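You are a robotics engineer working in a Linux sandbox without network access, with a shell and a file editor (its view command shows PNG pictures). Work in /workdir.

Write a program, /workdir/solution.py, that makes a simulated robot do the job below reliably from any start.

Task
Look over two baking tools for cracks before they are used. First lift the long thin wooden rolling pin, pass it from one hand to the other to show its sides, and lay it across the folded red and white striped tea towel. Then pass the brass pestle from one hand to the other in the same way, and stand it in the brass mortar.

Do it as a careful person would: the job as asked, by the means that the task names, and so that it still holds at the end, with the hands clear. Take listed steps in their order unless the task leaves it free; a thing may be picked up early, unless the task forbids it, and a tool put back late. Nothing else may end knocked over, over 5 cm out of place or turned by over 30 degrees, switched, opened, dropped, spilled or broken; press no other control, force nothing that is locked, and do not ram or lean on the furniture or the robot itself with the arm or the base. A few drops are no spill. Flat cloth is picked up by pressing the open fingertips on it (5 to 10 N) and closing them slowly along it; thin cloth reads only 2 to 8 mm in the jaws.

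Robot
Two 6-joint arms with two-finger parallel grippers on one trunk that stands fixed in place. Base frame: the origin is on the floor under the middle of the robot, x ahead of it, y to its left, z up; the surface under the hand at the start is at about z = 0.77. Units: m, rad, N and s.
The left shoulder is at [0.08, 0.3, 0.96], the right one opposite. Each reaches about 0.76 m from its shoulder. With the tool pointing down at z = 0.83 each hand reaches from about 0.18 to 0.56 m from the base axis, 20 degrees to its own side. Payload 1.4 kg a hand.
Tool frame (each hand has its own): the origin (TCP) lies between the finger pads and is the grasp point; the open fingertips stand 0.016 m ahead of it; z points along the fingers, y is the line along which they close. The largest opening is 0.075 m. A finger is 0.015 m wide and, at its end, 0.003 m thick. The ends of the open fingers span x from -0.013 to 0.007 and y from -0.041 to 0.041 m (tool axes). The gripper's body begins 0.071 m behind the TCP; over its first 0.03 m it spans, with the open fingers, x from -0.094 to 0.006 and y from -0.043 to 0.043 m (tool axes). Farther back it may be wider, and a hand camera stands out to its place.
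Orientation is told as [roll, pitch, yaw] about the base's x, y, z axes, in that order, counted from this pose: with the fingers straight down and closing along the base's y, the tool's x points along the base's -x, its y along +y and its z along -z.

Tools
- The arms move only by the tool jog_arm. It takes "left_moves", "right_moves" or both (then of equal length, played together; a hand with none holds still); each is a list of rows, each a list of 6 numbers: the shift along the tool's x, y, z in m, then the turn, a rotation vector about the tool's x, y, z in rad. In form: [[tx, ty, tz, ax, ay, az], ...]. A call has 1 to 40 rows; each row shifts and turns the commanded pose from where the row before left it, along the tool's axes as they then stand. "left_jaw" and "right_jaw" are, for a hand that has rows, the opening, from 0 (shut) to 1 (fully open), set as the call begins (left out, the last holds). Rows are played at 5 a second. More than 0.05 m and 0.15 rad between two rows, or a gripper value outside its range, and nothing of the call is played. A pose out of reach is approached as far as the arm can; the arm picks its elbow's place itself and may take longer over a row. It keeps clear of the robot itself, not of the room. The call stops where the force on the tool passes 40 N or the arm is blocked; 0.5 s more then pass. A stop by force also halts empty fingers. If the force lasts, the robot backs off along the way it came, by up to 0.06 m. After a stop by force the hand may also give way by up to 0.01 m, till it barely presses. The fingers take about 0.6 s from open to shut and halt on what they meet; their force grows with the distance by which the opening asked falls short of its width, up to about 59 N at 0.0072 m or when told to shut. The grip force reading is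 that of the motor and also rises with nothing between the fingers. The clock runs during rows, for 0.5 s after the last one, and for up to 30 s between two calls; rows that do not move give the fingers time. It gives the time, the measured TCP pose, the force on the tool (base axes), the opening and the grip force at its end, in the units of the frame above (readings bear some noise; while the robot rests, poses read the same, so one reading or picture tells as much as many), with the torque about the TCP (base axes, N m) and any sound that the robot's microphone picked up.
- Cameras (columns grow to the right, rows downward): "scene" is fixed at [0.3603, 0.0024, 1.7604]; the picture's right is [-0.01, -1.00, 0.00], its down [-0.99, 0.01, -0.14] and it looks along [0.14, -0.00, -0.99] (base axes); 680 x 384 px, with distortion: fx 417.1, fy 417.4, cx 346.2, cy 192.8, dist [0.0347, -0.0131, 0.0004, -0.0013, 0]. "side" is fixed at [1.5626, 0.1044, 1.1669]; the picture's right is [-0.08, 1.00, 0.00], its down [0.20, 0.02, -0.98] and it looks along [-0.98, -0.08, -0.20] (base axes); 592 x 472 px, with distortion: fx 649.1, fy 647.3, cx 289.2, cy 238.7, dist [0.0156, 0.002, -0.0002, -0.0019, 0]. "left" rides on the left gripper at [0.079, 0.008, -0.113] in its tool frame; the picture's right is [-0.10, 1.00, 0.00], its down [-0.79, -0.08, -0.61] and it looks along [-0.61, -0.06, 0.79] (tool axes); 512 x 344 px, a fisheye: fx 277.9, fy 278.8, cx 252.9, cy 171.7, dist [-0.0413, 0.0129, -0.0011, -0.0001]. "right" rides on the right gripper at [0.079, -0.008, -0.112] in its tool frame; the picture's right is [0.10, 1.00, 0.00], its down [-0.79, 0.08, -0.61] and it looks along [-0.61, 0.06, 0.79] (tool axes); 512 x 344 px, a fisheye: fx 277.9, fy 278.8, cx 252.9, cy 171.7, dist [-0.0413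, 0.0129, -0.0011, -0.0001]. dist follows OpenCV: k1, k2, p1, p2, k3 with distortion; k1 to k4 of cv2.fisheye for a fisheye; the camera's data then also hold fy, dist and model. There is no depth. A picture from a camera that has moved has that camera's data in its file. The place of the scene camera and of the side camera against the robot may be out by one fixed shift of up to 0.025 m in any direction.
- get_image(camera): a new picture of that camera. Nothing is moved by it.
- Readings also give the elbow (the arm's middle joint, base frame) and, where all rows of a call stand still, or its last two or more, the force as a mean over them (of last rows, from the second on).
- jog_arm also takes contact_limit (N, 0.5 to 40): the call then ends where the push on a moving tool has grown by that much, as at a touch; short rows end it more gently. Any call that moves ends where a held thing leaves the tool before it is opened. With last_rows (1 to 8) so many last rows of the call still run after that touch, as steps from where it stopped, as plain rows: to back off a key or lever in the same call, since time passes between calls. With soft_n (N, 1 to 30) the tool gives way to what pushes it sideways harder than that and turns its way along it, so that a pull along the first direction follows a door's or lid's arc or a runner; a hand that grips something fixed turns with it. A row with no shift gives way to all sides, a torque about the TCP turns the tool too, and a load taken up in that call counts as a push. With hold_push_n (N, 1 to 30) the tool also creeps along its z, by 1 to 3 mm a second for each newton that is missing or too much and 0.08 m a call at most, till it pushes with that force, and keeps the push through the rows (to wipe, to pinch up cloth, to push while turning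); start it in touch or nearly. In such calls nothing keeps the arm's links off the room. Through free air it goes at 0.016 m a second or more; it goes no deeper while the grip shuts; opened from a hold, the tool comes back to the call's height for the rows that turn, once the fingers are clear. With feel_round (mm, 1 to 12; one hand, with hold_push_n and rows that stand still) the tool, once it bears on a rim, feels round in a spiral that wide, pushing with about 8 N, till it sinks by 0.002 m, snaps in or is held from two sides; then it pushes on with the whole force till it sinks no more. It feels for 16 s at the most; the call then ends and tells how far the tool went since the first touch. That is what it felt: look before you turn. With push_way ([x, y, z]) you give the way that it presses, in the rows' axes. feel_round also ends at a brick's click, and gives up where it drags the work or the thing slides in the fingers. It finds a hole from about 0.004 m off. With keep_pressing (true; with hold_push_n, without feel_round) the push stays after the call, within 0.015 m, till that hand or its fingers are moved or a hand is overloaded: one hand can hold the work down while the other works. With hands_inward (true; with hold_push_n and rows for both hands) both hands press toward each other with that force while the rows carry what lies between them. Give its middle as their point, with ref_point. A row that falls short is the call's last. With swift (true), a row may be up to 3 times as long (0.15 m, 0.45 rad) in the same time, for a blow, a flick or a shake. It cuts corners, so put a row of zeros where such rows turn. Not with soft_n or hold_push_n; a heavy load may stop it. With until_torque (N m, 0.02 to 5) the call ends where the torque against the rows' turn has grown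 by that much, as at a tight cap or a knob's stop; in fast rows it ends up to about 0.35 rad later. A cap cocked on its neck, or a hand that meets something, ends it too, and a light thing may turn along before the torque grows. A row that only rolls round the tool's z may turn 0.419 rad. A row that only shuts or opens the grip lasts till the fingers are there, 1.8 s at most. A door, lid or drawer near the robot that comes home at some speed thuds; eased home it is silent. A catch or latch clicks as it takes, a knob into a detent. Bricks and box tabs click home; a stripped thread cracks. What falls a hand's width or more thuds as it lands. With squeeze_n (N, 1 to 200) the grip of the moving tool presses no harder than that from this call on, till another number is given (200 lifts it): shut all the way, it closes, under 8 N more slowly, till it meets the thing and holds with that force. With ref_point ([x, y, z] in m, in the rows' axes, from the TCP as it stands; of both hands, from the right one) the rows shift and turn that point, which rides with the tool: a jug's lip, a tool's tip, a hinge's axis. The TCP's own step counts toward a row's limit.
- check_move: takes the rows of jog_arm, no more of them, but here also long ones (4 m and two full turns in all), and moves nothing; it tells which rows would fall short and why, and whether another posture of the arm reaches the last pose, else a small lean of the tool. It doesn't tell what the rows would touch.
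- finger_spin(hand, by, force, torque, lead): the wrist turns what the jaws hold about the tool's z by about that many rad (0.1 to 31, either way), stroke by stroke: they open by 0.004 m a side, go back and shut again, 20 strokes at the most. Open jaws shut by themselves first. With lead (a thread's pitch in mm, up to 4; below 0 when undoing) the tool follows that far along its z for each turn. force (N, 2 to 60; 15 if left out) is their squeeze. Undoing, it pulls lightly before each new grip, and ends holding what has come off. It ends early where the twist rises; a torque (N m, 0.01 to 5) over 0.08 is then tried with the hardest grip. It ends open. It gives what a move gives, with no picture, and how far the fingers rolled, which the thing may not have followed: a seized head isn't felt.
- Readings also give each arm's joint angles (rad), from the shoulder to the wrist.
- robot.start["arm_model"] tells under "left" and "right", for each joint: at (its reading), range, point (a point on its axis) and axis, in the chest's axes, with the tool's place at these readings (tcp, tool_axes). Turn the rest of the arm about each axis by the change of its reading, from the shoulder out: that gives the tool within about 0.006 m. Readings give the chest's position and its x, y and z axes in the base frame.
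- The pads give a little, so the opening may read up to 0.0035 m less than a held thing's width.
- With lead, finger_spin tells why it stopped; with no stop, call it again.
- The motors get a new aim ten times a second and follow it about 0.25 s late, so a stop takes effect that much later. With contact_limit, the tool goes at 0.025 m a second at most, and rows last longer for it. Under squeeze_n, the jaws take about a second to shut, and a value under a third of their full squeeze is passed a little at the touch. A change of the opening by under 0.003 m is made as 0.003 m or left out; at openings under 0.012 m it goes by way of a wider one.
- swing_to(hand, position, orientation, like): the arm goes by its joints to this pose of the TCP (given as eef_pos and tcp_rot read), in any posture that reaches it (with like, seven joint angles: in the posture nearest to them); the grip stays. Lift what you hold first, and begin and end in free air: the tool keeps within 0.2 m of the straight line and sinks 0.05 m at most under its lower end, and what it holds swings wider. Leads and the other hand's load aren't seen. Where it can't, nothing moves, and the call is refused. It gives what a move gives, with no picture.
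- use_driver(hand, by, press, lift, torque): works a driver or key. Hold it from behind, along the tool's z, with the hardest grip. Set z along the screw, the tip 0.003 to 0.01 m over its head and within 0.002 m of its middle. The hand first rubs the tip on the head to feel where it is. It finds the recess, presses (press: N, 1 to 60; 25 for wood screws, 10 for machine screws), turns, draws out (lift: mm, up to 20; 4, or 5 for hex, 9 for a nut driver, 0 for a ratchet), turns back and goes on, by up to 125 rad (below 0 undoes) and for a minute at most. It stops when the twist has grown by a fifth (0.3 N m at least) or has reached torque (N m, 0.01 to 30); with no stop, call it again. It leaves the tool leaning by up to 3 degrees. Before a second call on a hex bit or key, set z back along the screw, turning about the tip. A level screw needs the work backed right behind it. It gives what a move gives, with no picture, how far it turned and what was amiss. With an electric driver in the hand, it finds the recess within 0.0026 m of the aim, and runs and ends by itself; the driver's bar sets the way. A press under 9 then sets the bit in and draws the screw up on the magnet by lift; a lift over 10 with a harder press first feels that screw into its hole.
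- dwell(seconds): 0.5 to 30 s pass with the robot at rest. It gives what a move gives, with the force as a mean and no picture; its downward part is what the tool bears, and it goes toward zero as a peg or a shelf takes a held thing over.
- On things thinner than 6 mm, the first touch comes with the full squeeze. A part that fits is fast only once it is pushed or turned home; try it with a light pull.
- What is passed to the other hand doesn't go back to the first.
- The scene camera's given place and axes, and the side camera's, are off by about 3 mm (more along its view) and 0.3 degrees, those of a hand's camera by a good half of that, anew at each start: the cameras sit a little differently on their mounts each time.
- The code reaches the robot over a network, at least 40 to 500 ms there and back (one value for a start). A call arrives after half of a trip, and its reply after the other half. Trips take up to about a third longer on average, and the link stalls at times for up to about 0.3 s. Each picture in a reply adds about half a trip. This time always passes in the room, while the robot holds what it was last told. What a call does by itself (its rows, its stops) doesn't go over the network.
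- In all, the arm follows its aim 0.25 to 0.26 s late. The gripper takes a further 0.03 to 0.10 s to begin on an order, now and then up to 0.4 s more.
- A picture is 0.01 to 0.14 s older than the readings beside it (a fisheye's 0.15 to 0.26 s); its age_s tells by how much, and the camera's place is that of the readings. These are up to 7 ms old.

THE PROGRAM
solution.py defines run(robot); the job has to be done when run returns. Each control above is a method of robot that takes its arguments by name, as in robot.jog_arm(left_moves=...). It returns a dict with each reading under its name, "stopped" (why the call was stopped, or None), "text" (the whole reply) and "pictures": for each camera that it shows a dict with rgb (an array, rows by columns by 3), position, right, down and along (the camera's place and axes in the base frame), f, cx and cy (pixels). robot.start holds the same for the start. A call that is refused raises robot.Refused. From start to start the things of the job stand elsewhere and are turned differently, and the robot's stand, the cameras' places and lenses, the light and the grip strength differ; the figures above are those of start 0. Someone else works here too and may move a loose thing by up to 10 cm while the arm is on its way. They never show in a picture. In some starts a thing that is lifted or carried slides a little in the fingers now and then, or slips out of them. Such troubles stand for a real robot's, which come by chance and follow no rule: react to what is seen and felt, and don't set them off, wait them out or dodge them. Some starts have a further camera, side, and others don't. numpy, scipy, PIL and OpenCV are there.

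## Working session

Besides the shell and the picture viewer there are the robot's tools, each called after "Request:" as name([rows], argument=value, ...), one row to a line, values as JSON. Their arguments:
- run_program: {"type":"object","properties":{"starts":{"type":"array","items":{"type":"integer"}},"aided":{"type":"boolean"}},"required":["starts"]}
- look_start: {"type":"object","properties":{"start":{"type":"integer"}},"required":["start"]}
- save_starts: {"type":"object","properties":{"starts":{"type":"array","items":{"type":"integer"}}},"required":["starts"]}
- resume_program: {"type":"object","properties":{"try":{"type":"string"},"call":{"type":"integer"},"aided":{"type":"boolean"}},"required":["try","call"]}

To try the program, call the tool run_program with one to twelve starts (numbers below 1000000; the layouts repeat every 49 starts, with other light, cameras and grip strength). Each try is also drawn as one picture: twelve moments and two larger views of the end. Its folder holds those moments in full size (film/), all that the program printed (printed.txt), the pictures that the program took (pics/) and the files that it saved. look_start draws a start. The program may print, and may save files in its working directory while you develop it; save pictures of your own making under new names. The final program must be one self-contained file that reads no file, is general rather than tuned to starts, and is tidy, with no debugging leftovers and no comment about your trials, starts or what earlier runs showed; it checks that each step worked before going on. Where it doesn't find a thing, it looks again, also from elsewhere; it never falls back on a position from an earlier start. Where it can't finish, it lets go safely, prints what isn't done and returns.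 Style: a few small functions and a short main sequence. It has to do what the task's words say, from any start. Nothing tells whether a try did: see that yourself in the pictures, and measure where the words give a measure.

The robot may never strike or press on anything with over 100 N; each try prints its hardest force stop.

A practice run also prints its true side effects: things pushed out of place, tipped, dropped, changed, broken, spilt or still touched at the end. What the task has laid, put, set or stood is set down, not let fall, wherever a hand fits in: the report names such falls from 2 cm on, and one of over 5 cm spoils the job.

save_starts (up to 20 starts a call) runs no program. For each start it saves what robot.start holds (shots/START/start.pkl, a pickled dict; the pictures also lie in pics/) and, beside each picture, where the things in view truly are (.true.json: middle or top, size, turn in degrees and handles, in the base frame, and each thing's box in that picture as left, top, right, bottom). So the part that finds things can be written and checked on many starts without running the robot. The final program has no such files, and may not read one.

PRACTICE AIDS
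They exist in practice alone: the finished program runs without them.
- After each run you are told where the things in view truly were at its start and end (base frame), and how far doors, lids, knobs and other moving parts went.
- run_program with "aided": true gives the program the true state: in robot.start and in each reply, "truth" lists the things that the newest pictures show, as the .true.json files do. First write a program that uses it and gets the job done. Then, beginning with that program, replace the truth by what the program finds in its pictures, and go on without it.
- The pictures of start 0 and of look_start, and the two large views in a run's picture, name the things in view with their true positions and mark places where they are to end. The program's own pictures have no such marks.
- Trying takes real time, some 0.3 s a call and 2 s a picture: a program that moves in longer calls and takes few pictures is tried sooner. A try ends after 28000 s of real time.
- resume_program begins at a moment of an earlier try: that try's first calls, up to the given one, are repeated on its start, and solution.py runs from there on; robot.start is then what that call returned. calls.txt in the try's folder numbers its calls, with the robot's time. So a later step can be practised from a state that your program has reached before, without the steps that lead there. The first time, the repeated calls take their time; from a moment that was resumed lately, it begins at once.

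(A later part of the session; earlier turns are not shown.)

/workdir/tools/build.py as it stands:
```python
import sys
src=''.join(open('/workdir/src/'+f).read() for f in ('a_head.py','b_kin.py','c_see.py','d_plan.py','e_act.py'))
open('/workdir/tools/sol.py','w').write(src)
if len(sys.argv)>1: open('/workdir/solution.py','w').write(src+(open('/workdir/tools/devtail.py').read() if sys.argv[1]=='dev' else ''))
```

```bash
cd /workdir && export OMP_NUM_THREADS=1 && cp -r src src_029 && python tools/build.py final && python -m py_compile solution.py && wc -l solution.py && cp solution.py solution_029.py && sed -n 1,260p solution.py
```

```text
1223 solution.py
"""Look over a rolling pin and a pestle: pass each from hand to hand, then lay the pin across
the tea towel and stand the pestle in the mortar.

All places are reckoned in the frame of the overhead camera. The dots of the tablecloth tie the
hand cameras, and through them the arms, to that frame. The pose of a thing is (middle, axis),
that of a tool (place, axes); a grip is the pose of a thing in the tool's frame.
"""
from copy import copy
from dataclasses import dataclass

import cv2
import numpy as np
from scipy.ndimage import binary_fill_holes, distance_transform_edt, median as labelled_median
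from scipy.optimize import least_squares
from scipy.spatial import cKDTree
from scipy.spatial.transform import Rotation, Slerp

TABLE, CLUTTER_TOP = 0.77, 0.86
AHEAD, LEFT, UP = np.eye(3)


@dataclass(eq=False)
class Shape:
    """Half widths r at the stations s along a thing's axis, counted from its middle; the height
    of its middle when it rests, and the station of its centre of mass."""
    name: str
    colour: str
    s: list
    r: list
    height: float
    balance: float = 0.0
    weight: float = 0.0


PIN = Shape("rolling pin", "wood", [-0.21, 0.21], [0.011, 0.011], 0.011, weight=1.1)
PESTLE = Shape("pestle", "brass", [-0.081, -0.075, -0.059, -0.033, 0.057, 0.074, 0.081],
               [0.008, 0.016, 0.0145, 0.0085, 0.01, 0.012, 0.005], 0.014, -0.013, 4.0)
MORTAR = Shape("mortar", "brass", [-0.0385, -0.022, 0.015, 0.0385], [0.042, 0.036, 0.04, 0.049], 0.0385)
TOWEL = Shape("tea towel", "red", [-0.08, 0.08], [0.08, 0.08], 0.0085)
PLACES = {PIN: TOWEL, PESTLE: MORTAR}
TOWEL_TOP, MORTAR_FLOOR = TABLE + 2 * TOWEL.height, TABLE + 0.017


class Trouble(Exception):
    """A step did not work out."""


class NoWay(Trouble):
    """A step cannot be planned as things are."""


# ---------------------------------------------------------------- geometry

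def length(v):
    return np.sqrt(np.einsum("...i,...i->...", v, v))


def unit(v):
    return v / (length(v)[..., None] + 1e-12)


def vector(*parts):
    return np.stack(np.broadcast_arrays(*parts), -1)


def level(heading):
    return vector(np.cos(heading), np.sin(heading), 0.0)


def ramp(value, low, high):
    return np.clip((value - low) / (high - low), 0, 1)


def spin(turn):
    return Rotation.from_rotvec(turn).as_matrix()


def twist(R):
    return Rotation.from_matrix(R).as_rotvec()


def back(R):
    return np.swapaxes(R, -1, -2)


def apply(R, v):
    return np.einsum("...ij,...j->...i", R, v)


def about(axis, angle):
    """Rotation matrices about a coordinate axis."""
    R, i, j = np.zeros(np.shape(angle) + (3, 3)), (axis + 1) % 3, (axis + 2) % 3
    R[..., axis, axis] = 1
    R[..., i, i] = R[..., j, j] = np.cos(angle)
    R[..., j, i], R[..., i, j] = np.sin(angle), -np.sin(angle)
    return R


def frame(axis, toward):
    across = unit(np.cross(axis, toward))
    return np.stack(np.broadcast_arrays(axis, across, np.cross(axis, across)), -1)


def grip_at(station, lean, way, ahead=0.0):
    """The grip at `station` of a rod, `ahead` of the pads' middle, with the fingers leaning along
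    it. The sign of `way` tells which of its ends lies on the camera's side."""
    axis = np.copysign(1, way)[..., None] * vector(-np.cos(lean), 0.0, np.sin(lean))
    return vector(0.0, 0.0, ahead) - station[..., None] * axis, axis


def holding(grip, pose, toward):
    """The tool that holds a thing at `pose`, its fingers pointing as near `toward` as can be."""
    axes = frame(pose[1], toward) @ back(frame(grip[1], UP))
    return pose[0] - apply(axes, grip[0]), axes


def carried(grip, tool):
    return tool[0] + apply(tool[1], grip[0]), apply(tool[1], grip[1])


def in_hand(pose, tool):
    return apply(back(tool[1]), pose[0] - tool[0]), apply(back(tool[1]), pose[1])


def outside(*excess):
    """Signed distance to a box, from the excess over its size along each of its axes."""
    return np.sqrt(sum(np.maximum(e, 0) ** 2 for e in excess)) + np.minimum(np.maximum.reduce(excess), 0)


def apart(balls, others):
    """The gap between each ball (x, y, z, radius) and the nearest of the others."""
    a, b = balls[..., :3], others[..., :3]
    square = length(a)[..., None] ** 2 + length(b)[..., None, :] ** 2 - 2 * a @ back(b)
    return (np.sqrt(abs(square)) - others[..., None, :, 3]).min(-1) - balls[..., 3]


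def placed(balls, place, axes):
    centres = place[..., None, :] + balls[:, :3] @ back(axes)
    return vector(*np.moveaxis(centres, -1, 0), balls[:, 3])


def rod_balls(shape, pose):
    stations = np.linspace(shape.s[0] + 0.009, shape.s[-1] - 0.009, int(shape.s[-1] / 0.009))
    centres = pose[0][..., None, :] + stations[:, None] * pose[1][..., None, :]
    return vector(*np.moveaxis(centres, -1, 0), np.interp(stations, shape.s, shape.r))


# ---------------------------------------------------------------- the arms

# The elbow is kept well short of straight, where the arm loses control of it.
LIMITS = np.array([[-2.5, -1.535, 0.52, -1.535, -1.535, -2.059], [2.5, 2.059, 3.054, 1.535, 1.535, 2.059]])
JOINT_AXES = (2, 1, 1, 1, 0, 2)
LINKS = np.array([[20, 0, 0], [0, 0, 264], [-60, 0, 245], [0, 0, 74], [0, 0, 0], [44, 0, 166.4]]) / 1000
GIVE = np.array([0.0, 0.0125, 0.0125, 0.07, 0.07, 0.07])
CAMERA, JAWS = np.array([0.079, 0, -0.113]), 0.075

# Balls (x, y, z, radius in mm) that cover a finger, with y counted from its pad, and the links.
FINGER = np.array([[0, 2, 10, 6], [-3, 5, -2, 9], [-17, 5, -8, 9], [-3, 9, -18, 11], [-30, 9, -22, 11],
                   [-5, 12, -38, 13], [-45, 12, -38, 13], [-7, 12, -60, 14], [-40, 12, -60, 14],
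                   [-64, 12, -50, 13], [-85, 12, -64, 14]]) / 1000
COVER = {1: [[0, 0, z, 50] for z in (0, -66, -132, -198)],
         2: [[0, 0, z, 46] for z in (0, -61, -122, -184)],
         3: [[0, 0, 0, 42], [-60, 0, 0, 42]],
         5: [[x, y, -88, 22] for x in (-14, -46, -78) for y in (-24, 24)]
         + [[-44, 0, -125, 42], [15, 0, -124, 10], [45, 0, -124, 10], [85, 0, -120, 22]]}


class Arm:
    """An arm and what it holds. Its joints read with offsets and its root is shifted; this error
    is learnt from the hand camera."""

    def __init__(self, hand, reply):
        self.hand, self.side = hand, 1 if hand == "left" else -1
        self.root = np.array([0.06, 0.3 * self.side, 0.96])
        self.error, self.fixes, self.play = np.zeros(9), [], 0.015
        self.load = self.other = None
        self.read(reply)
        self.aim = self.joints

    def read(self, reply):
        q, sign = reply[self.hand + "_joint angles"], -self.side
        self.joints = np.array([sign * q[0], q[1], q[3], q[4], sign * (q[5] - np.pi / 2), sign * q[6]])
        self.gap = reply[self.hand + "_finger_gap"]

    def chain(self, joints, error):
        """The far end and the axes of each link."""
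        place, axes, frames = self.root + error[6:], np.eye(3), []
        for axis, link, angle in zip(JOINT_AXES, LINKS, np.moveaxis(joints + error[:6], -1, 0)):
            axes = axes @ about(axis, angle)
            place = place + axes @ link
            frames.append((place, axes))
        return frames

    def tool(self, joints=None):
        return self.chain(self.joints if joints is None else joints, self.error)[-1]

    def as_read(self, joints):
        return self.chain(joints, np.zeros(9))[-1]

    def reach(self, place, axes):
        """Joint readings for tool poses; NaN where the arm is too short."""
        x, y, z = np.moveaxis(place - axes @ LINKS[5] - self.root - self.error[6:], -1, 0)
        yaw = np.arctan2(y, x)
        hand = about(2, -yaw) @ axes
        pitch = np.arctan2(hand[..., 0, 2], hand[..., 2, 2]) % (2 * np.pi)
        out = np.hypot(x, y) - LINKS[0, 0] - LINKS[3, 2] * np.sin(pitch)
        up = z - LINKS[3, 2] * np.cos(pitch)
        upper, fore = length(LINKS[1:3])
        with np.errstate(invalid="ignore"):
            bend = np.arccos((out ** 2 + up ** 2 - upper ** 2 - fore ** 2) / (2 * upper * fore))
        shoulder = np.arctan2(out, up) - np.arctan2(fore * np.sin(bend), upper + fore * np.cos(bend))
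        elbow = bend - np.arctan2(LINKS[2, 0], LINKS[2, 2])
        swivel, roll = -np.arcsin(hand[..., 1, 2].clip(-1, 1)), np.arctan2(hand[..., 1, 0], hand[..., 1, 1])
        return vector(yaw, shoulder, elbow, pitch - shoulder - elbow, swivel, roll) - self.error[:6]

    def balls(self, joints, gap):
        """Balls that cover the links and, last, the fingers."""
        frames, finger = self.chain(joints, self.error), FINGER + [0, gap / 2, 0, 0]
        parts = [placed(np.array(balls) / 1000, *frames[link]) for link, balls in COVER.items()]
        return np.concatenate(parts + [placed(finger * [1, sign, 1, 1], *frames[5]) for sign in (1, -1)], -2)

    def body(self):
        """Balls that cover the arm and its load as they are now."""
        load = [rod_balls(self.load[0], carried(self.load[1], self.tool()))] if self.load else []
        return np.concatenate([self.balls(self.joints, self.gap)] + load)

    def sag(self, joints):
        """How far the joints stay behind their aim under the load's weight."""
        if not self.load:
            return 0.0
        shape, grip = self.load
        middle, axis = carried(grip, self.tool(joints[..., None, :] + 1e-3 * np.eye(7, 6, -1)))
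        height = (middle + shape.balance * axis)[..., 2]
        return GIVE * shape.weight * (height[..., 1:] - height[..., :1]) / 1e-3

    def learn(self, place, axes, covariance):
        """Take in a true pose of the tool at the present joints; the newest counts most."""
        self.fixes.append((self.joints, place, axes, covariance))
        joints, places, turns, covariances = map(np.array, zip(*self.fixes))
        doubt = np.r_[np.full(len(joints) - 1, 3.0), 1][:, None, None] * np.diag(np.repeat([0.001, 0.004], 3))
        weights = np.linalg.inv(np.linalg.cholesky(covariances + doubt ** 2))

        def misses(error):
            p, R = self.chain(joints, error)[-1]
            return np.r_[apply(weights, np.c_[p - places, twist(R @ back(turns))]).ravel(),
                         error / [0.03, 0.03, 0.03, 0.05, 0.05, 0.05, 0.02, 0.02, 0.012]]

        self.error = least_squares(misses, self.error, x_scale=0.01).x
        if not self.other.fixes:
            self.other.error[6:] = place - self.as_read(self.joints)[0]


# ---------------------------------------------------------------- pictures

CELL = 0.0025
GRID = np.stack(np.meshgrid(np.arange(0.1, 1.05, CELL), np.arange(-0.65, 0.6, CELL), indexing="ij"), -1)


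def disc(size):
    return cv2.getStructuringElement(cv2.MORPH_ELLIPSE, (int(size) | 1, int(size) | 1))
```

Request:
run_program(starts=[30012,30013,30014,30015,30016,30017,30018,30019,30020,30021,30022,30023])

```text
start 30012: the program ran to its end; ended at 204 s after 83 calls; force stops 0; side effects: none; picture: runs/030_start30012/film.png
truly, at the start (base frame, m): thin rolling pin middle [0.463, 0.046, 0.781], turned -130.0 degrees; folded tea towel middle [0.585, -0.302, 0.778], turned -45.0 degrees; brass pestle middle [0.665, 0.028, 0.784], turned 45.0 degrees; brass mortar middle [0.747, -0.187, 0.808], turned 89.0 degrees; side stand middle [3.98, 1.533, 0.36], turned -45.0 degrees; paste bowl middle [0.53, -0.53, 0.795], turned 45.0 degrees; bean pot middle [0.686, -0.431, 0.8], turned 45.0 degrees; sponge middle [0.233, -0.587, 0.786]; red pepper middle [0.368, -0.642, 0.789], turned 50.0 degrees; red pepper middle [0.402, -0.676, 0.789], turned 47.0 degrees; small steel bowl middle [0.785, -0.332, 0.79], turned 45.0 degrees; enamel tray middle [0.375, -0.703, 0.78], turned 45.0 degrees; tea spoon middle [0.7, -0.573, 0.772], turned 45.0 degrees; red pepper middle [0.435, -0.711, 0.789], turned 47.0 degrees
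truly, at the end (base frame, m): thin rolling pin middle [0.586, -0.292, 0.797], turned 100.0 degrees; folded tea towel middle [0.585, -0.302, 0.778], turned -46.0 degrees; brass pestle middle [0.748, -0.188, 0.865], turned -70.0 degrees; brass mortar middle [0.747, -0.187, 0.808], turned 89.0 degrees; side stand middle [3.98, 1.533, 0.36], turned -45.0 degrees; sponge middle [0.233, -0.587, 0.786]; red pepper middle [0.368, -0.642, 0.789], turned 50.0 degrees; paste bowl middle [0.53, -0.53, 0.795], turned 45.0 degrees; red pepper middle [0.402, -0.676, 0.789], turned 47.0 degrees; red pepper middle [0.314, -0.696, 0.789], turned 44.0 degrees; enamel tray middle [0.375, -0.703, 0.78], turned 45.0 degrees; red pepper middle [0.349, -0.728, 0.789], turned 44.0 degrees; red pepper middle [0.435, -0.711, 0.789], turned 47.0 degrees; red pepper middle [0.383, -0.762, 0.789], turned 39.0 degrees; bean pot middle [0.686, -0.431, 0.8], turned 45.0 degrees
truly, parts that move: press ram slides from 0 (shut) to 75 (open) mm: -0 at the start, -0 to -0 on the way, -0 at the end; coffee mill crank turns from 0 (shut) to 360 (open) degrees: -0 at the start, -0 to -0 on the way, -0 at the end

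start 30013: the program ran to its end; ended at 231 s after 85 calls; force stops 0; side effects: none; picture: runs/030_start30013/film.png
truly, at the start (base frame, m): thin rolling pin middle [0.479, 0.086, 0.781], turned -134.0 degrees; folded tea towel middle [0.47, -0.238, 0.778], turned -178.0 degrees; brass pestle middle [0.63, 0.063, 0.784], turned 45.0 degrees; brass mortar middle [0.571, -0.046, 0.808], turned -6.0 degrees; side stand middle [3.944, 1.568, 0.36], turned -45.0 degrees; paste bowl middle [0.495, -0.495, 0.795], turned 45.0 degrees; bean pot middle [0.651, -0.396, 0.8], turned 45.0 degrees; red pepper middle [0.332, -0.607, 0.789], turned 50.0 degrees; sponge middle [0.198, -0.552, 0.786]; red pepper middle [0.367, -0.64, 0.789], turned 47.0 degrees; small steel bowl middle [0.75, -0.297, 0.79], turned 45.0 degrees; tea spoon middle [0.665, -0.538, 0.772], turned 45.0 degrees; red pepper middle [0.4, -0.675, 0.789], turned 47.0 degrees; enamel tray middle [0.339, -0.668, 0.78], turned 45.0 degrees; red pepper middle [0.279, -0.66, 0.789], turned 44.0 degrees; red pepper middle [0.314, -0.693, 0.789], turned 44.0 degrees
truly, at the end (base frame, m): thin rolling pin middle [0.467, -0.239, 0.797], turned -175.0 degrees; folded tea towel middle [0.47, -0.238, 0.778], turned -178.0 degrees; brass pestle middle [0.578, -0.047, 0.865], turned -37.0 degrees; brass mortar middle [0.571, -0.046, 0.808], turned -6.0 degrees; side stand middle [3.944, 1.568, 0.36], turned -45.0 degrees; sponge middle [0.198, -0.552, 0.786]; red pepper middle [0.332, -0.607, 0.789], turned 50.0 degrees; paste bowl middle [0.495, -0.495, 0.795], turned 45.0 degrees; red pepper middle [0.367, -0.64, 0.789], turned 47.0 degrees; red pepper middle [0.279, -0.66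, 0.789], turned 44.0 degrees; enamel tray middle [0.339, -0.668, 0.78], turned 45.0 degrees; red pepper middle [0.4, -0.675, 0.789], turned 47.0 degrees; red pepper middle [0.314, -0.693, 0.789], turned 44.0 degrees; red pepper middle [0.348, -0.727, 0.789], turned 39.0 degrees; bean pot middle [0.651, -0.396, 0.8], turned 45.0 degrees; tea spoon middle [0.665, -0.538, 0.772], turned 45.0 degrees
truly, parts that move: coffee mill crank turns from 0 (shut) to 360 (open) degrees: -0 at the start, -0 to -0 on the way, -0 at the end

start 30014: the program ran to its end; ended at 237 s after 95 calls; force stops 0; side effects: none; picture: runs/030_start30014/film.png
truly, at the start (base frame, m): thin rolling pin middle [0.458, 0.1, 0.781], turned 90.0 degrees; folded tea towel middle [0.605, -0.088, 0.778], turned 112.0 degrees; brass pestle middle [0.551, 0.24, 0.784], turned 90.0 degrees; brass mortar middle [0.701, 0.106, 0.808], turned 82.0 degrees; tea glass middle [0.69, 0.45, 0.813], turned 90.0 degrees; sponge middle [0.68, -0.5, 0.786]; tea glass middle [0.67, 0.54, 0.813], turned 90.0 degrees; garlic clove middle [0.748, 0.311, 0.777], turned -150.0 degrees; garlic clove middle [0.748, 0.276, 0.777], turned -170.0 degrees; garlic clove middle [0.749, 0.242, 0.777], turned 170.0 degrees; red pepper middle [0.814, -0.444, 0.789], turned 95.0 degrees
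truly, at the end (base frame, m): thin rolling pin middle [0.604, -0.088, 0.797], turned 13.0 degrees; folded tea towel middle [0.605, -0.088, 0.778], turned 112.0 degrees; brass pestle middle [0.702, 0.106, 0.865], turned -50.0 degrees; brass mortar middle [0.701, 0.106, 0.808], turned 82.0 degrees; side stand middle [1.83, 3.648, 0.36], turned 0.0 degrees; tea glass middle [0.69, 0.45, 0.813], turned 90.0 degrees; tea glass middle [0.67, 0.54, 0.813], turned 90.0 degrees; sponge middle [0.68, -0.5, 0.786]
Trouble: the rolling pin slipped out of the left hand

start 30015: the program ran to its end; ended at 208 s after 86 calls; force stops 0; side effects: none; picture: runs/030_start30015/film.png
truly, at the start (base frame, m): thin rolling pin middle [0.554, 0.098, 0.781], turned 45.0 degrees; folded tea towel middle [0.529, -0.225, 0.778], turned -172.0 degrees; brass pestle middle [0.7, 0.063, 0.784], turned 45.0 degrees; brass mortar middle [0.676, -0.072, 0.808], turned -143.0 degrees; side stand middle [4.015, 1.568, 0.36], turned -45.0 degrees; paste bowl middle [0.566, -0.495, 0.795], turned 45.0 degrees; sponge middle [0.269, -0.552, 0.786]; red pepper middle [0.403, -0.607, 0.789], turned 50.0 degrees; bean pot middle [0.721, -0.396, 0.8], turned 45.0 degrees; red pepper middle [0.437, -0.64, 0.789], turned 47.0 degrees; red pepper middle [0.349, -0.66, 0.789], turned 44.0 degrees; enamel tray middle [0.41, -0.668, 0.78], turned 45.0 degrees; red pepper middle [0.47, -0.675, 0.789], turned 47.0 degrees; red pepper middle [0.385, -0.693, 0.789], turned 44.0 degrees; tea spoon middle [0.735, -0.538, 0.772], turned 45.0 degrees; small steel bowl middle [0.82, -0.297, 0.79], turned 45.0 degrees
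truly, at the end (base frame, m): thin rolling pin middle [0.532, -0.225, 0.797], turned 119.0 degrees; folded tea towel middle [0.529, -0.225, 0.778], turned -172.0 degrees; brass pestle middle [0.678, -0.074, 0.865], turned -63.0 degrees; brass mortar middle [0.676, -0.072, 0.808], turned -143.0 degrees; side stand middle [4.015, 1.568, 0.36], turned -45.0 degrees; sponge middle [0.269, -0.552, 0.786]; red pepper middle [0.403, -0.607, 0.789], turned 50.0 degrees; red pepper middle [0.349, -0.66, 0.789], turned 44.0 degrees; red pepper middle [0.437, -0.64, 0.789], turned 47.0 degrees; paste bowl middle [0.566, -0.495, 0.795], turned 45.0 degrees; enamel tray middle [0.41, -0.668, 0.78], turned 45.0 degrees; red pepper middle [0.385, -0.693, 0.789], turned 44.0 degrees; red pepper middle [0.47, -0.675, 0.789], turned 47.0 degrees; red pepper middle [0.419, -0.727, 0.789], turned 39.0 degrees

start 30016: the program ran to its end; ended at 278 s after 108 calls; force stops 0; side effects: none; picture: runs/030_start30016/film.png
truly, at the start (base frame, m): thin rolling pin middle [0.519, 0.15, 0.781], turned 46.0 degrees; folded tea towel middle [0.472, -0.205, 0.778], turned -174.0 degrees; brass pestle middle [0.7, 0.134, 0.784], turned 45.0 degrees; brass mortar middle [0.745, -0.055, 0.808], turned -141.0 degrees; side stand middle [4.015, 1.639, 0.36], turned -45.0 degrees; paste bowl middle [0.566, -0.424, 0.795], turned 45.0 degrees; sponge middle [0.269, -0.481, 0.786]; red pepper middle [0.403, -0.536, 0.789], turned 50.0 degrees; red pepper middle [0.437, -0.57, 0.789], turned 47.0 degrees; red pepper middle [0.349, -0.59, 0.789], turned 44.0 degrees; enamel tray middle [0.41, -0.597, 0.78], turned 45.0 degrees; red pepper middle [0.47, -0.604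, 0.789], turned 47.0 degrees; bean pot middle [0.721, -0.325, 0.8], turned 45.0 degrees; red pepper middle [0.385, -0.622, 0.789], turned 44.0 degrees; red pepper middle [0.419, -0.656, 0.789], turned 39.0 degrees; tea spoon middle [0.735, -0.467, 0.772], turned 45.0 degrees
truly, at the end (base frame, m): thin rolling pin middle [0.47, -0.204, 0.797], turned 93.0 degrees; folded tea towel middle [0.472, -0.205, 0.778], turned -174.0 degrees; brass pestle middle [0.739, -0.06, 0.865], turned -42.0 degrees; brass mortar middle [0.745, -0.055, 0.808], turned -141.0 degrees; side stand middle [4.015, 1.639, 0.36], turned -45.0 degrees; sponge middle [0.269, -0.481, 0.786]; red pepper middle [0.403, -0.536, 0.789], turned 50.0 degrees; red pepper middle [0.349, -0.59, 0.789], turned 44.0 degrees; red pepper middle [0.437, -0.57, 0.789], turned 47.0 degrees; enamel tray middle [0.41, -0.597, 0.78], turned 45.0 degrees; red pepper middle [0.385, -0.622, 0.789], turned 44.0 degrees; paste bowl middle [0.566, -0.424, 0.795], turned 45.0 degrees; red pepper middle [0.47, -0.604, 0.789], turned 47.0 degrees; red pepper middle [0.419, -0.656, 0.789], turned 39.0 degrees
Trouble: the rolling pin slipped out of the left hand
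Trouble: the rolling pin slipped out of the left hand

start 30017: the program ran to its end; ended at 194 s after 79 calls; force stops 0; side effects: none; picture: runs/030_start30017/film.png
truly, at the start (base frame, m): thin rolling pin middle [0.491, 0.134, 0.781], turned 40.0 degrees; folded tea towel middle [0.453, -0.185, 0.778], turned 127.0 degrees; brass pestle middle [0.7, 0.134, 0.784], turned 45.0 degrees; brass mortar middle [0.657, -0.028, 0.808], turned -131.0 degrees; side stand middle [4.015, 1.639, 0.36], turned -45.0 degrees; paste bowl middle [0.566, -0.424, 0.795], turned 45.0 degrees; sponge middle [0.269, -0.481, 0.786]; red pepper middle [0.403, -0.536, 0.789], turned 50.0 degrees; red pepper middle [0.437, -0.57, 0.789], turned 47.0 degrees; red pepper middle [0.349, -0.59, 0.789], turned 44.0 degrees; enamel tray middle [0.41, -0.597, 0.78], turned 45.0 degrees; red pepper middle [0.47, -0.604, 0.789], turned 47.0 degrees; bean pot middle [0.721, -0.325, 0.8], turned 45.0 degrees; red pepper middle [0.385, -0.622, 0.789], turned 44.0 degrees; red pepper middle [0.419, -0.656, 0.789], turned 39.0 degrees; tea spoon middle [0.735, -0.467, 0.772], turned 45.0 degrees
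truly, at the end (base frame, m): thin rolling pin middle [0.449, -0.181, 0.797], turned 137.0 degrees; folded tea towel middle [0.453, -0.185, 0.778], turned 127.0 degrees; brass pestle middle [0.662, -0.031, 0.865], turned -30.0 degrees; brass mortar middle [0.657, -0.028, 0.808], turned -131.0 degrees; side stand middle [4.015, 1.639, 0.36], turned -45.0 degrees; sponge middle [0.269, -0.481, 0.786]; red pepper middle [0.403, -0.536, 0.789], turned 50.0 degrees; red pepper middle [0.349, -0.59, 0.789], turned 44.0 degrees; red pepper middle [0.437, -0.57, 0.789], turned 47.0 degrees; enamel tray middle [0.41, -0.597, 0.78], turned 45.0 degrees; red pepper middle [0.385, -0.622, 0.789], turned 44.0 degrees; paste bowl middle [0.566, -0.424, 0.795], turned 45.0 degrees; red pepper middle [0.47, -0.604, 0.789], turned 47.0 degrees; red pepper middle [0.419, -0.656, 0.789], turned 39.0 degrees

start 30018: the program ran to its end; ended at 192 s after 79 calls; force stops 0; side effects: none; picture: runs/030_start30018/film.png
truly, at the start (base frame, m): thin rolling pin middle [0.552, 0.088, 0.781], turned -133.0 degrees; folded tea towel middle [0.469, -0.227, 0.778], turned 56.0 degrees; brass pestle middle [0.7, 0.063, 0.784], turned 45.0 degrees; brass mortar middle [0.69, -0.139, 0.808], turned -115.0 degrees; side stand middle [4.015, 1.568, 0.36], turned -45.0 degrees; paste bowl middle [0.566, -0.495, 0.795], turned 45.0 degrees; sponge middle [0.269, -0.552, 0.786]; red pepper middle [0.403, -0.607, 0.789], turned 50.0 degrees; bean pot middle [0.721, -0.396, 0.8], turned 45.0 degrees; red pepper middle [0.437, -0.64, 0.789], turned 47.0 degrees; red pepper middle [0.349, -0.66, 0.789], turned 44.0 degrees; enamel tray middle [0.41, -0.668, 0.78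], turned 45.0 degrees; red pepper middle [0.47, -0.675, 0.789], turned 47.0 degrees; red pepper middle [0.385, -0.693, 0.789], turned 44.0 degrees; tea spoon middle [0.735, -0.538, 0.772], turned 45.0 degrees; small steel bowl middle [0.82, -0.297, 0.79], turned 45.0 degrees
truly, at the end (base frame, m): thin rolling pin middle [0.473, -0.222, 0.797], turned 141.0 degrees; folded tea towel middle [0.469, -0.227, 0.778], turned 56.0 degrees; brass pestle middle [0.691, -0.141, 0.865], turned -35.0 degrees; brass mortar middle [0.69, -0.139, 0.808], turned -115.0 degrees; side stand middle [4.015, 1.568, 0.36], turned -45.0 degrees; sponge middle [0.269, -0.552, 0.786]; red pepper middle [0.403, -0.607, 0.789], turned 50.0 degrees; red pepper middle [0.349, -0.66, 0.789], turned 44.0 degrees; red pepper middle [0.437, -0.64, 0.789], turned 47.0 degrees; paste bowl middle [0.566, -0.495, 0.795], turned 45.0 degrees; enamel tray middle [0.41, -0.668, 0.78], turned 45.0 degrees; red pepper middle [0.385, -0.693, 0.789], turned 44.0 degrees; red pepper middle [0.47, -0.675, 0.789], turned 47.0 degrees; red pepper middle [0.419, -0.727, 0.789], turned 39.0 degrees

start 30019: the program ran to its end; ended at 214 s after 82 calls; force stops 0; side effects: none; picture: runs/030_start30019/film.png
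truly, at the start (base frame, m): thin rolling pin middle [0.427, 0.006, 0.781], turned -146.0 degrees; folded tea towel middle [0.547, -0.336, 0.778], turned -25.0 degrees; brass pestle middle [0.63, -0.007, 0.784], turned 45.0 degrees; brass mortar middle [0.705, -0.111, 0.808], turned 45.0 degrees; side stand middle [3.944, 1.498, 0.36], turned -45.0 degrees; paste bowl middle [0.495, -0.566, 0.795], turned 45.0 degrees; bean pot middle [0.651, -0.467, 0.8], turned 45.0 degrees; small steel bowl middle [0.75, -0.368, 0.79], turned 45.0 degrees; sponge middle [0.198, -0.622, 0.786]; red pepper middle [0.332, -0.677, 0.789], turned 50.0 degrees; red pepper middle [0.367, -0.711, 0.789], turned 47.0 degrees; tea spoon middle [0.665, -0.608, 0.772], turned 45.0 degrees; garlic clove middle [0.771, -0.146, 0.777], turned 125.0 degrees
truly, at the end (base frame, m): thin rolling pin middle [0.538, -0.325, 0.797], turned -78.0 degrees; folded tea towel middle [0.547, -0.336, 0.778], turned -25.0 degrees; brass pestle middle [0.703, -0.112, 0.865], turned -33.0 degrees; brass mortar middle [0.705, -0.111, 0.808], turned 45.0 degrees; side stand middle [3.944, 1.498, 0.36], turned -45.0 degrees; sponge middle [0.198, -0.622, 0.786]; paste bowl middle [0.495, -0.566, 0.795], turned 45.0 degrees; red pepper middle [0.332, -0.677, 0.789], turned 50.0 degrees; red pepper middle [0.367, -0.711, 0.789], turned 47.0 degrees; red pepper middle [0.279, -0.731, 0.789], turned 44.0 degrees; enamel tray middle [0.339, -0.738, 0.78], turned 45.0 degrees; red pepper middle [0.4, -0.746, 0.789], turned 47.0 degrees; bean pot middle [0.651, -0.467, 0.8], turned 45.0 degrees; red pepper middle [0.314, -0.764, 0.789], turned 44.0 degrees; red pepper middle [0.348, -0.798, 0.789], turned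 39.0 degrees

start 30020: the program ran to its end; ended at 213 s after 77 calls; force stops 0; side effects: none; picture: runs/030_start30020/film.png
truly, at the start (base frame, m): thin rolling pin middle [0.405, 0.141, 0.781], turned 57.0 degrees; folded tea towel middle [0.395, -0.129, 0.778], turned -40.0 degrees; brass pestle middle [0.594, 0.099, 0.784], turned 45.0 degrees; brass mortar middle [0.67, -0.005, 0.808], turned 45.0 degrees; side stand middle [3.909, 1.604, 0.36], turned -45.0 degrees; paste bowl middle [0.46, -0.46, 0.795], turned 45.0 degrees; bean pot middle [0.615, -0.361, 0.8], turned 45.0 degrees; red pepper middle [0.297, -0.571, 0.789], turned 50.0 degrees; red pepper middle [0.331, -0.605, 0.789], turned 47.0 degrees; tea spoon middle [0.629, -0.502, 0.772], turned 45.0 degrees; sponge middle [0.163, -0.516, 0.786]; small steel bowl middle [0.714, -0.262, 0.79], turned 45.0 degrees; red pepper middle [0.364, -0.64, 0.789], turned 47.0 degrees; enamel tray middle [0.304, -0.632, 0.78], turned 45.0 degrees
truly, at the end (base frame, m): thin rolling pin middle [0.397, -0.13, 0.797], turned 140.0 degrees; folded tea towel middle [0.395, -0.129, 0.778], turned -40.0 degrees; brass pestle middle [0.665, -0.005, 0.865], turned -54.0 degrees; brass mortar middle [0.67, -0.005, 0.808], turned 45.0 degrees; side stand middle [3.909, 1.604, 0.36], turned -45.0 degrees; paste bowl middle [0.46, -0.46, 0.795], turned 45.0 degrees; red pepper middle [0.297, -0.571, 0.789], turned 50.0 degrees; sponge middle [0.163, -0.516, 0.786]; red pepper middle [0.331, -0.605, 0.789], turned 47.0 degrees; red pepper middle [0.243, -0.625, 0.789], turned 44.0 degrees; enamel tray middle [0.304, -0.632, 0.78], turned 45.0 degrees; red pepper middle [0.364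, -0.64, 0.789], turned 47.0 degrees; red pepper middle [0.278, -0.658, 0.789], turned 44.0 degrees; red pepper middle [0.313, -0.692, 0.789], turned 39.0 degrees; bean pot middle [0.615, -0.361, 0.8], turned 45.0 degrees; tea spoon middle [0.629, -0.502, 0.772], turned 45.0 degrees

start 30021: the program ran to its end; ended at 206 s after 83 calls; force stops 0; side effects: none; picture: runs/030_start30021/film.png
truly, at the start (base frame, m): thin rolling pin middle [0.467, 0.054, 0.781], turned -125.0 degrees; folded tea towel middle [0.49, -0.319, 0.778], turned 31.0 degrees; brass pestle middle [0.63, -0.007, 0.784], turned 45.0 degrees; brass mortar middle [0.643, -0.232, 0.808], turned -122.0 degrees; side stand middle [3.944, 1.498, 0.36], turned -45.0 degrees; paste bowl middle [0.495, -0.566, 0.795], turned 45.0 degrees; bean pot middle [0.651, -0.467, 0.8], turned 45.0 degrees; small steel bowl middle [0.75, -0.368, 0.79], turned 45.0 degrees; sponge middle [0.198, -0.622, 0.786]; red pepper middle [0.332, -0.677, 0.789], turned 50.0 degrees; garlic clove middle [0.771, -0.146, 0.777], turned 125.0 degrees; red pepper middle [0.367, -0.711, 0.789], turned 47.0 degrees; tea spoon middle [0.665, -0.608, 0.772], turned 45.0 degrees
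truly, at the end (base frame, m): thin rolling pin middle [0.489, -0.318, 0.797], turned 116.0 degrees; folded tea towel middle [0.49, -0.319, 0.778], turned 31.0 degrees; brass pestle middle [0.645, -0.233, 0.865], turned -42.0 degrees; brass mortar middle [0.643, -0.232, 0.808], turned -122.0 degrees; side stand middle [3.944, 1.498, 0.36], turned -45.0 degrees; sponge middle [0.198, -0.622, 0.786]; paste bowl middle [0.495, -0.566, 0.795], turned 45.0 degrees; red pepper middle [0.332, -0.677, 0.789], turned 50.0 degrees; red pepper middle [0.367, -0.711, 0.789], turned 47.0 degrees; red pepper middle [0.279, -0.731, 0.789], turned 44.0 degrees; enamel tray middle [0.339, -0.738, 0.78], turned 45.0 degrees; bean pot middle [0.651, -0.467, 0.8], turned 45.0 degrees; red pepper middle [0.4, -0.746, 0.789], turned 47.0 degrees; red pepper middle [0.314, -0.764, 0.789], turned 44.0 degrees; red pepper middle [0.348, -0.798, 0.789], turned 39.0 degrees

start 30022: the program ran to its end; ended at 206 s after 87 calls; force stops 0; side effects: none; picture: runs/030_start30022/film.png
truly, at the start (base frame, m): thin rolling pin middle [0.566, 0.068, 0.781], turned -142.0 degrees; folded tea towel middle [0.459, -0.349, 0.778], turned -17.0 degrees; brass pestle middle [0.7, -0.007, 0.784], turned 45.0 degrees; brass mortar middle [0.639, -0.115, 0.808], turned 115.0 degrees; side stand middle [4.015, 1.498, 0.36], turned -45.0 degrees; paste bowl middle [0.566, -0.566, 0.795], turned 45.0 degrees; sponge middle [0.269, -0.622, 0.786]; bean pot middle [0.721, -0.467, 0.8], turned 45.0 degrees; red pepper middle [0.403, -0.677, 0.789], turned 50.0 degrees; red pepper middle [0.437, -0.711, 0.789], turned 47.0 degrees; small steel bowl middle [0.82, -0.368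, 0.79], turned 45.0 degrees; red pepper middle [0.349, -0.731, 0.789], turned 44.0 degrees
truly, at the end (base frame, m): thin rolling pin middle [0.458, -0.346, 0.797], turned -19.0 degrees; folded tea towel middle [0.459, -0.349, 0.778], turned -17.0 degrees; brass pestle middle [0.639, -0.117, 0.865], turned -21.0 degrees; brass mortar middle [0.639, -0.115, 0.808], turned 115.0 degrees; side stand middle [4.015, 1.498, 0.36], turned -45.0 degrees; sponge middle [0.269, -0.622, 0.786]; red pepper middle [0.403, -0.677, 0.789], turned 50.0 degrees; paste bowl middle [0.566, -0.566, 0.795], turned 45.0 degrees; red pepper middle [0.349, -0.731, 0.789], turned 44.0 degrees; red pepper middle [0.437, -0.711, 0.789], turned 47.0 degrees; enamel tray middle [0.41, -0.738, 0.78], turned 45.0 degrees; red pepper middle [0.385, -0.764, 0.789], turned 44.0 degrees; red pepper middle [0.47, -0.746, 0.789], turned 47.0 degrees; red pepper middle [0.419, -0.798, 0.789], turned 39.0 degrees

start 30023: the program ran to its end; ended at 220 s after 86 calls; force stops 0; side effects: none; picture: runs/030_start30023/film.png
truly, at the start (base frame, m): thin rolling pin middle [0.458, 0.0, 0.781], turned 90.0 degrees; folded tea towel middle [0.631, -0.274, 0.778], turned -118.0 degrees; brass pestle middle [0.551, 0.14, 0.784], turned 90.0 degrees; brass mortar middle [0.756, 0.004, 0.808], turned 160.0 degrees; tea glass middle [0.69, 0.35, 0.813], turned 90.0 degrees; tea glass middle [0.67, 0.44, 0.813], turned 90.0 degrees; garlic clove middle [0.748, 0.211, 0.777], turned -150.0 degrees; garlic clove middle [0.748, 0.176, 0.777], turned -170.0 degrees; tea saucer middle [0.67, 0.56, 0.778], turned 124.0 degrees; garlic clove middle [0.749, 0.142, 0.777],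 turned 170.0 degrees; sponge middle [0.68, -0.6, 0.786]
truly, at the end (base frame, m): thin rolling pin middle [0.628, -0.271, 0.797], turned 141.0 degrees; folded tea towel middle [0.631, -0.274, 0.778], turned -118.0 degrees; brass pestle middle [0.757, 0.003, 0.865], turned -64.0 degrees; brass mortar middle [0.756, 0.004, 0.808], turned 160.0 degrees; side stand middle [1.83, 3.548, 0.36], turned 0.0 degrees; tea glass middle [0.67, 0.44, 0.813], turned 90.0 degrees; tea glass middle [0.69, 0.35, 0.813], turned 90.0 degrees
truly, parts that move: coffee mill crank turns from 0 (shut) to 360 (open) degrees: -0 at the start, -0 to -0 on the way, -0 at the end
```

View /workdir/runs/030_start30016/film.png

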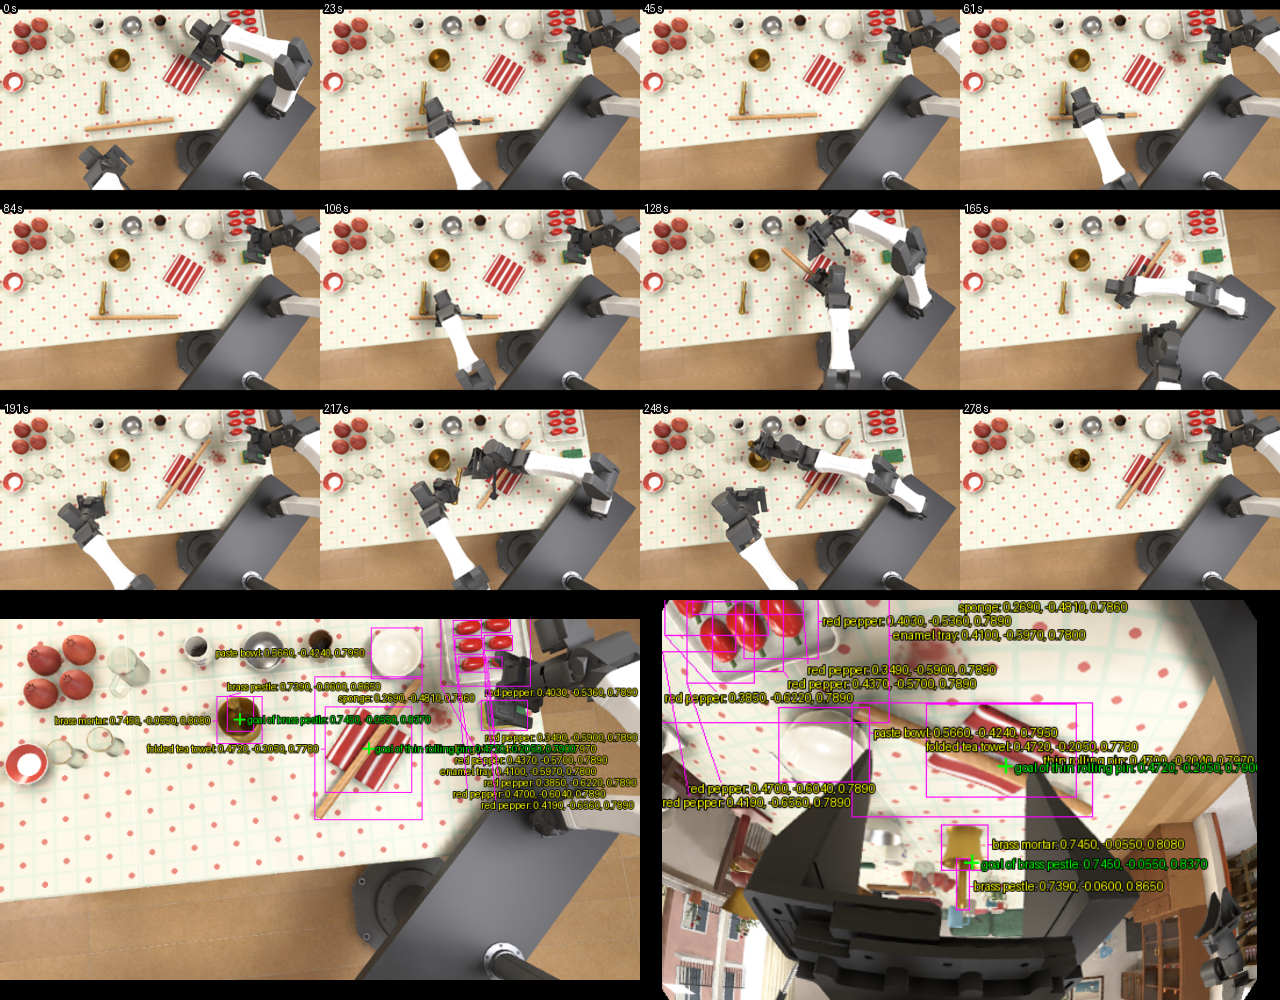

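```bash
cd /workdir && for s in 30014 30016; do echo == $s; cat runs/030_start$s/printed.txt; cut -c1-170 runs/030_start$s/calls.txt | sed -n 1,48p; done; for d in runs/030_*; do echo $d: $(cat $d/printed.txt | tr '\n' '|'); done
```

```text
== 30014
Trouble: the rolling pin slipped out of the left hand
1 3.0 s jog_arm
2 6.2 s jog_arm
3 9.0 s jog_arm
4 12.1 s jog_arm
5 12.3 s get_image
6 12.7 s get_image
7 13.2 s get_image
8 23.6 s jog_arm
9 23.8 s get_image
10 24.3 s get_image
11 29.8 s jog_arm
12 31.8 s jog_arm
13 34.7 s jog_arm
14 36.8 s jog_arm
15 40.4 s jog_arm
16 42.1 s jog_arm
17 42.3 s get_image
18 42.8 s get_image
19 43.4 s get_image
20 55.2 s jog_arm
21 55.4 s get_image
22 56.0 s get_image
23 61.4 s jog_arm
24 64.0 s jog_arm
25 65.9 s jog_arm
26 69.6 s jog_arm
27 79.5 s jog_arm
28 82.3 s jog_arm
29 82.5 s get_image
30 82.9 s get_image
31 83.5 s get_image
32 87.4 s jog_arm
33 90.0 s jog_arm
34 91.8 s jog_arm
35 93.8 s jog_arm
36 96.8 s jog_arm
37 102.8 s jog_arm
38 107.0 s jog_arm
39 110.8 s jog_arm
40 111.0 s get_image
41 111.5 s get_image
42 112.0 s get_image
43 116.8 s jog_arm
44 118.5 s jog_arm
45 120.2 s jog_arm
46 122.5 s jog_arm
47 122.7 s get_image
48 123.2 s get_image
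== 30016
Trouble: the rolling pin slipped out of the left hand
Trouble: the rolling pin slipped out of the left hand
1 3.3 s jog_arm
2 6.4 s jog_arm
3 9.1 s jog_arm
4 12.2 s jog_arm
5 12.4 s get_image
6 12.8 s get_image
7 13.2 s get_image
8 23.4 s jog_arm
9 23.6 s get_image
10 24.0 s get_image
11 28.9 s jog_arm
12 31.0 s jog_arm
13 34.8 s jog_arm
14 37.8 s jog_arm
15 39.7 s jog_arm
16 44.6 s jog_arm
17 46.3 s jog_arm
18 46.5 s get_image
19 46.9 s get_image
20 47.3 s get_image
21 60.0 s jog_arm
22 60.2 s get_image
23 60.7 s get_image
24 66.3 s jog_arm
25 68.0 s jog_arm
26 69.7 s jog_arm
27 71.3 s jog_arm
28 73.2 s jog_arm
29 76.7 s jog_arm
30 78.8 s jog_arm
31 83.7 s jog_arm
32 85.3 s jog_arm
33 85.5 s get_image
34 86.0 s get_image
35 86.5 s get_image
36 98.0 s jog_arm
37 98.1 s get_image
38 98.5 s get_image
39 103.6 s jog_arm
40 106.1 s jog_arm
41 108.0 s jog_arm
42 112.0 s jog_arm
43 116.6 s jog_arm
44 120.1 s jog_arm
45 120.3 s get_image
46 120.8 s get_image
47 121.2 s get_image
48 126.5 s jog_arm
runs/030_start30012:
runs/030_start30013:
runs/030_start30014: Trouble: the rolling pin slipped out of the left hand|
runs/030_start30015:
runs/030_start30016: Trouble: the rolling pin slipped out of the left hand|Trouble: the rolling pin slipped out of the left hand|
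runs/030_start30017:
runs/030_start30018:
runs/030_start30019:
runs/030_start30020:
runs/030_start30021:
runs/030_start30022:
runs/030_start30023:
```

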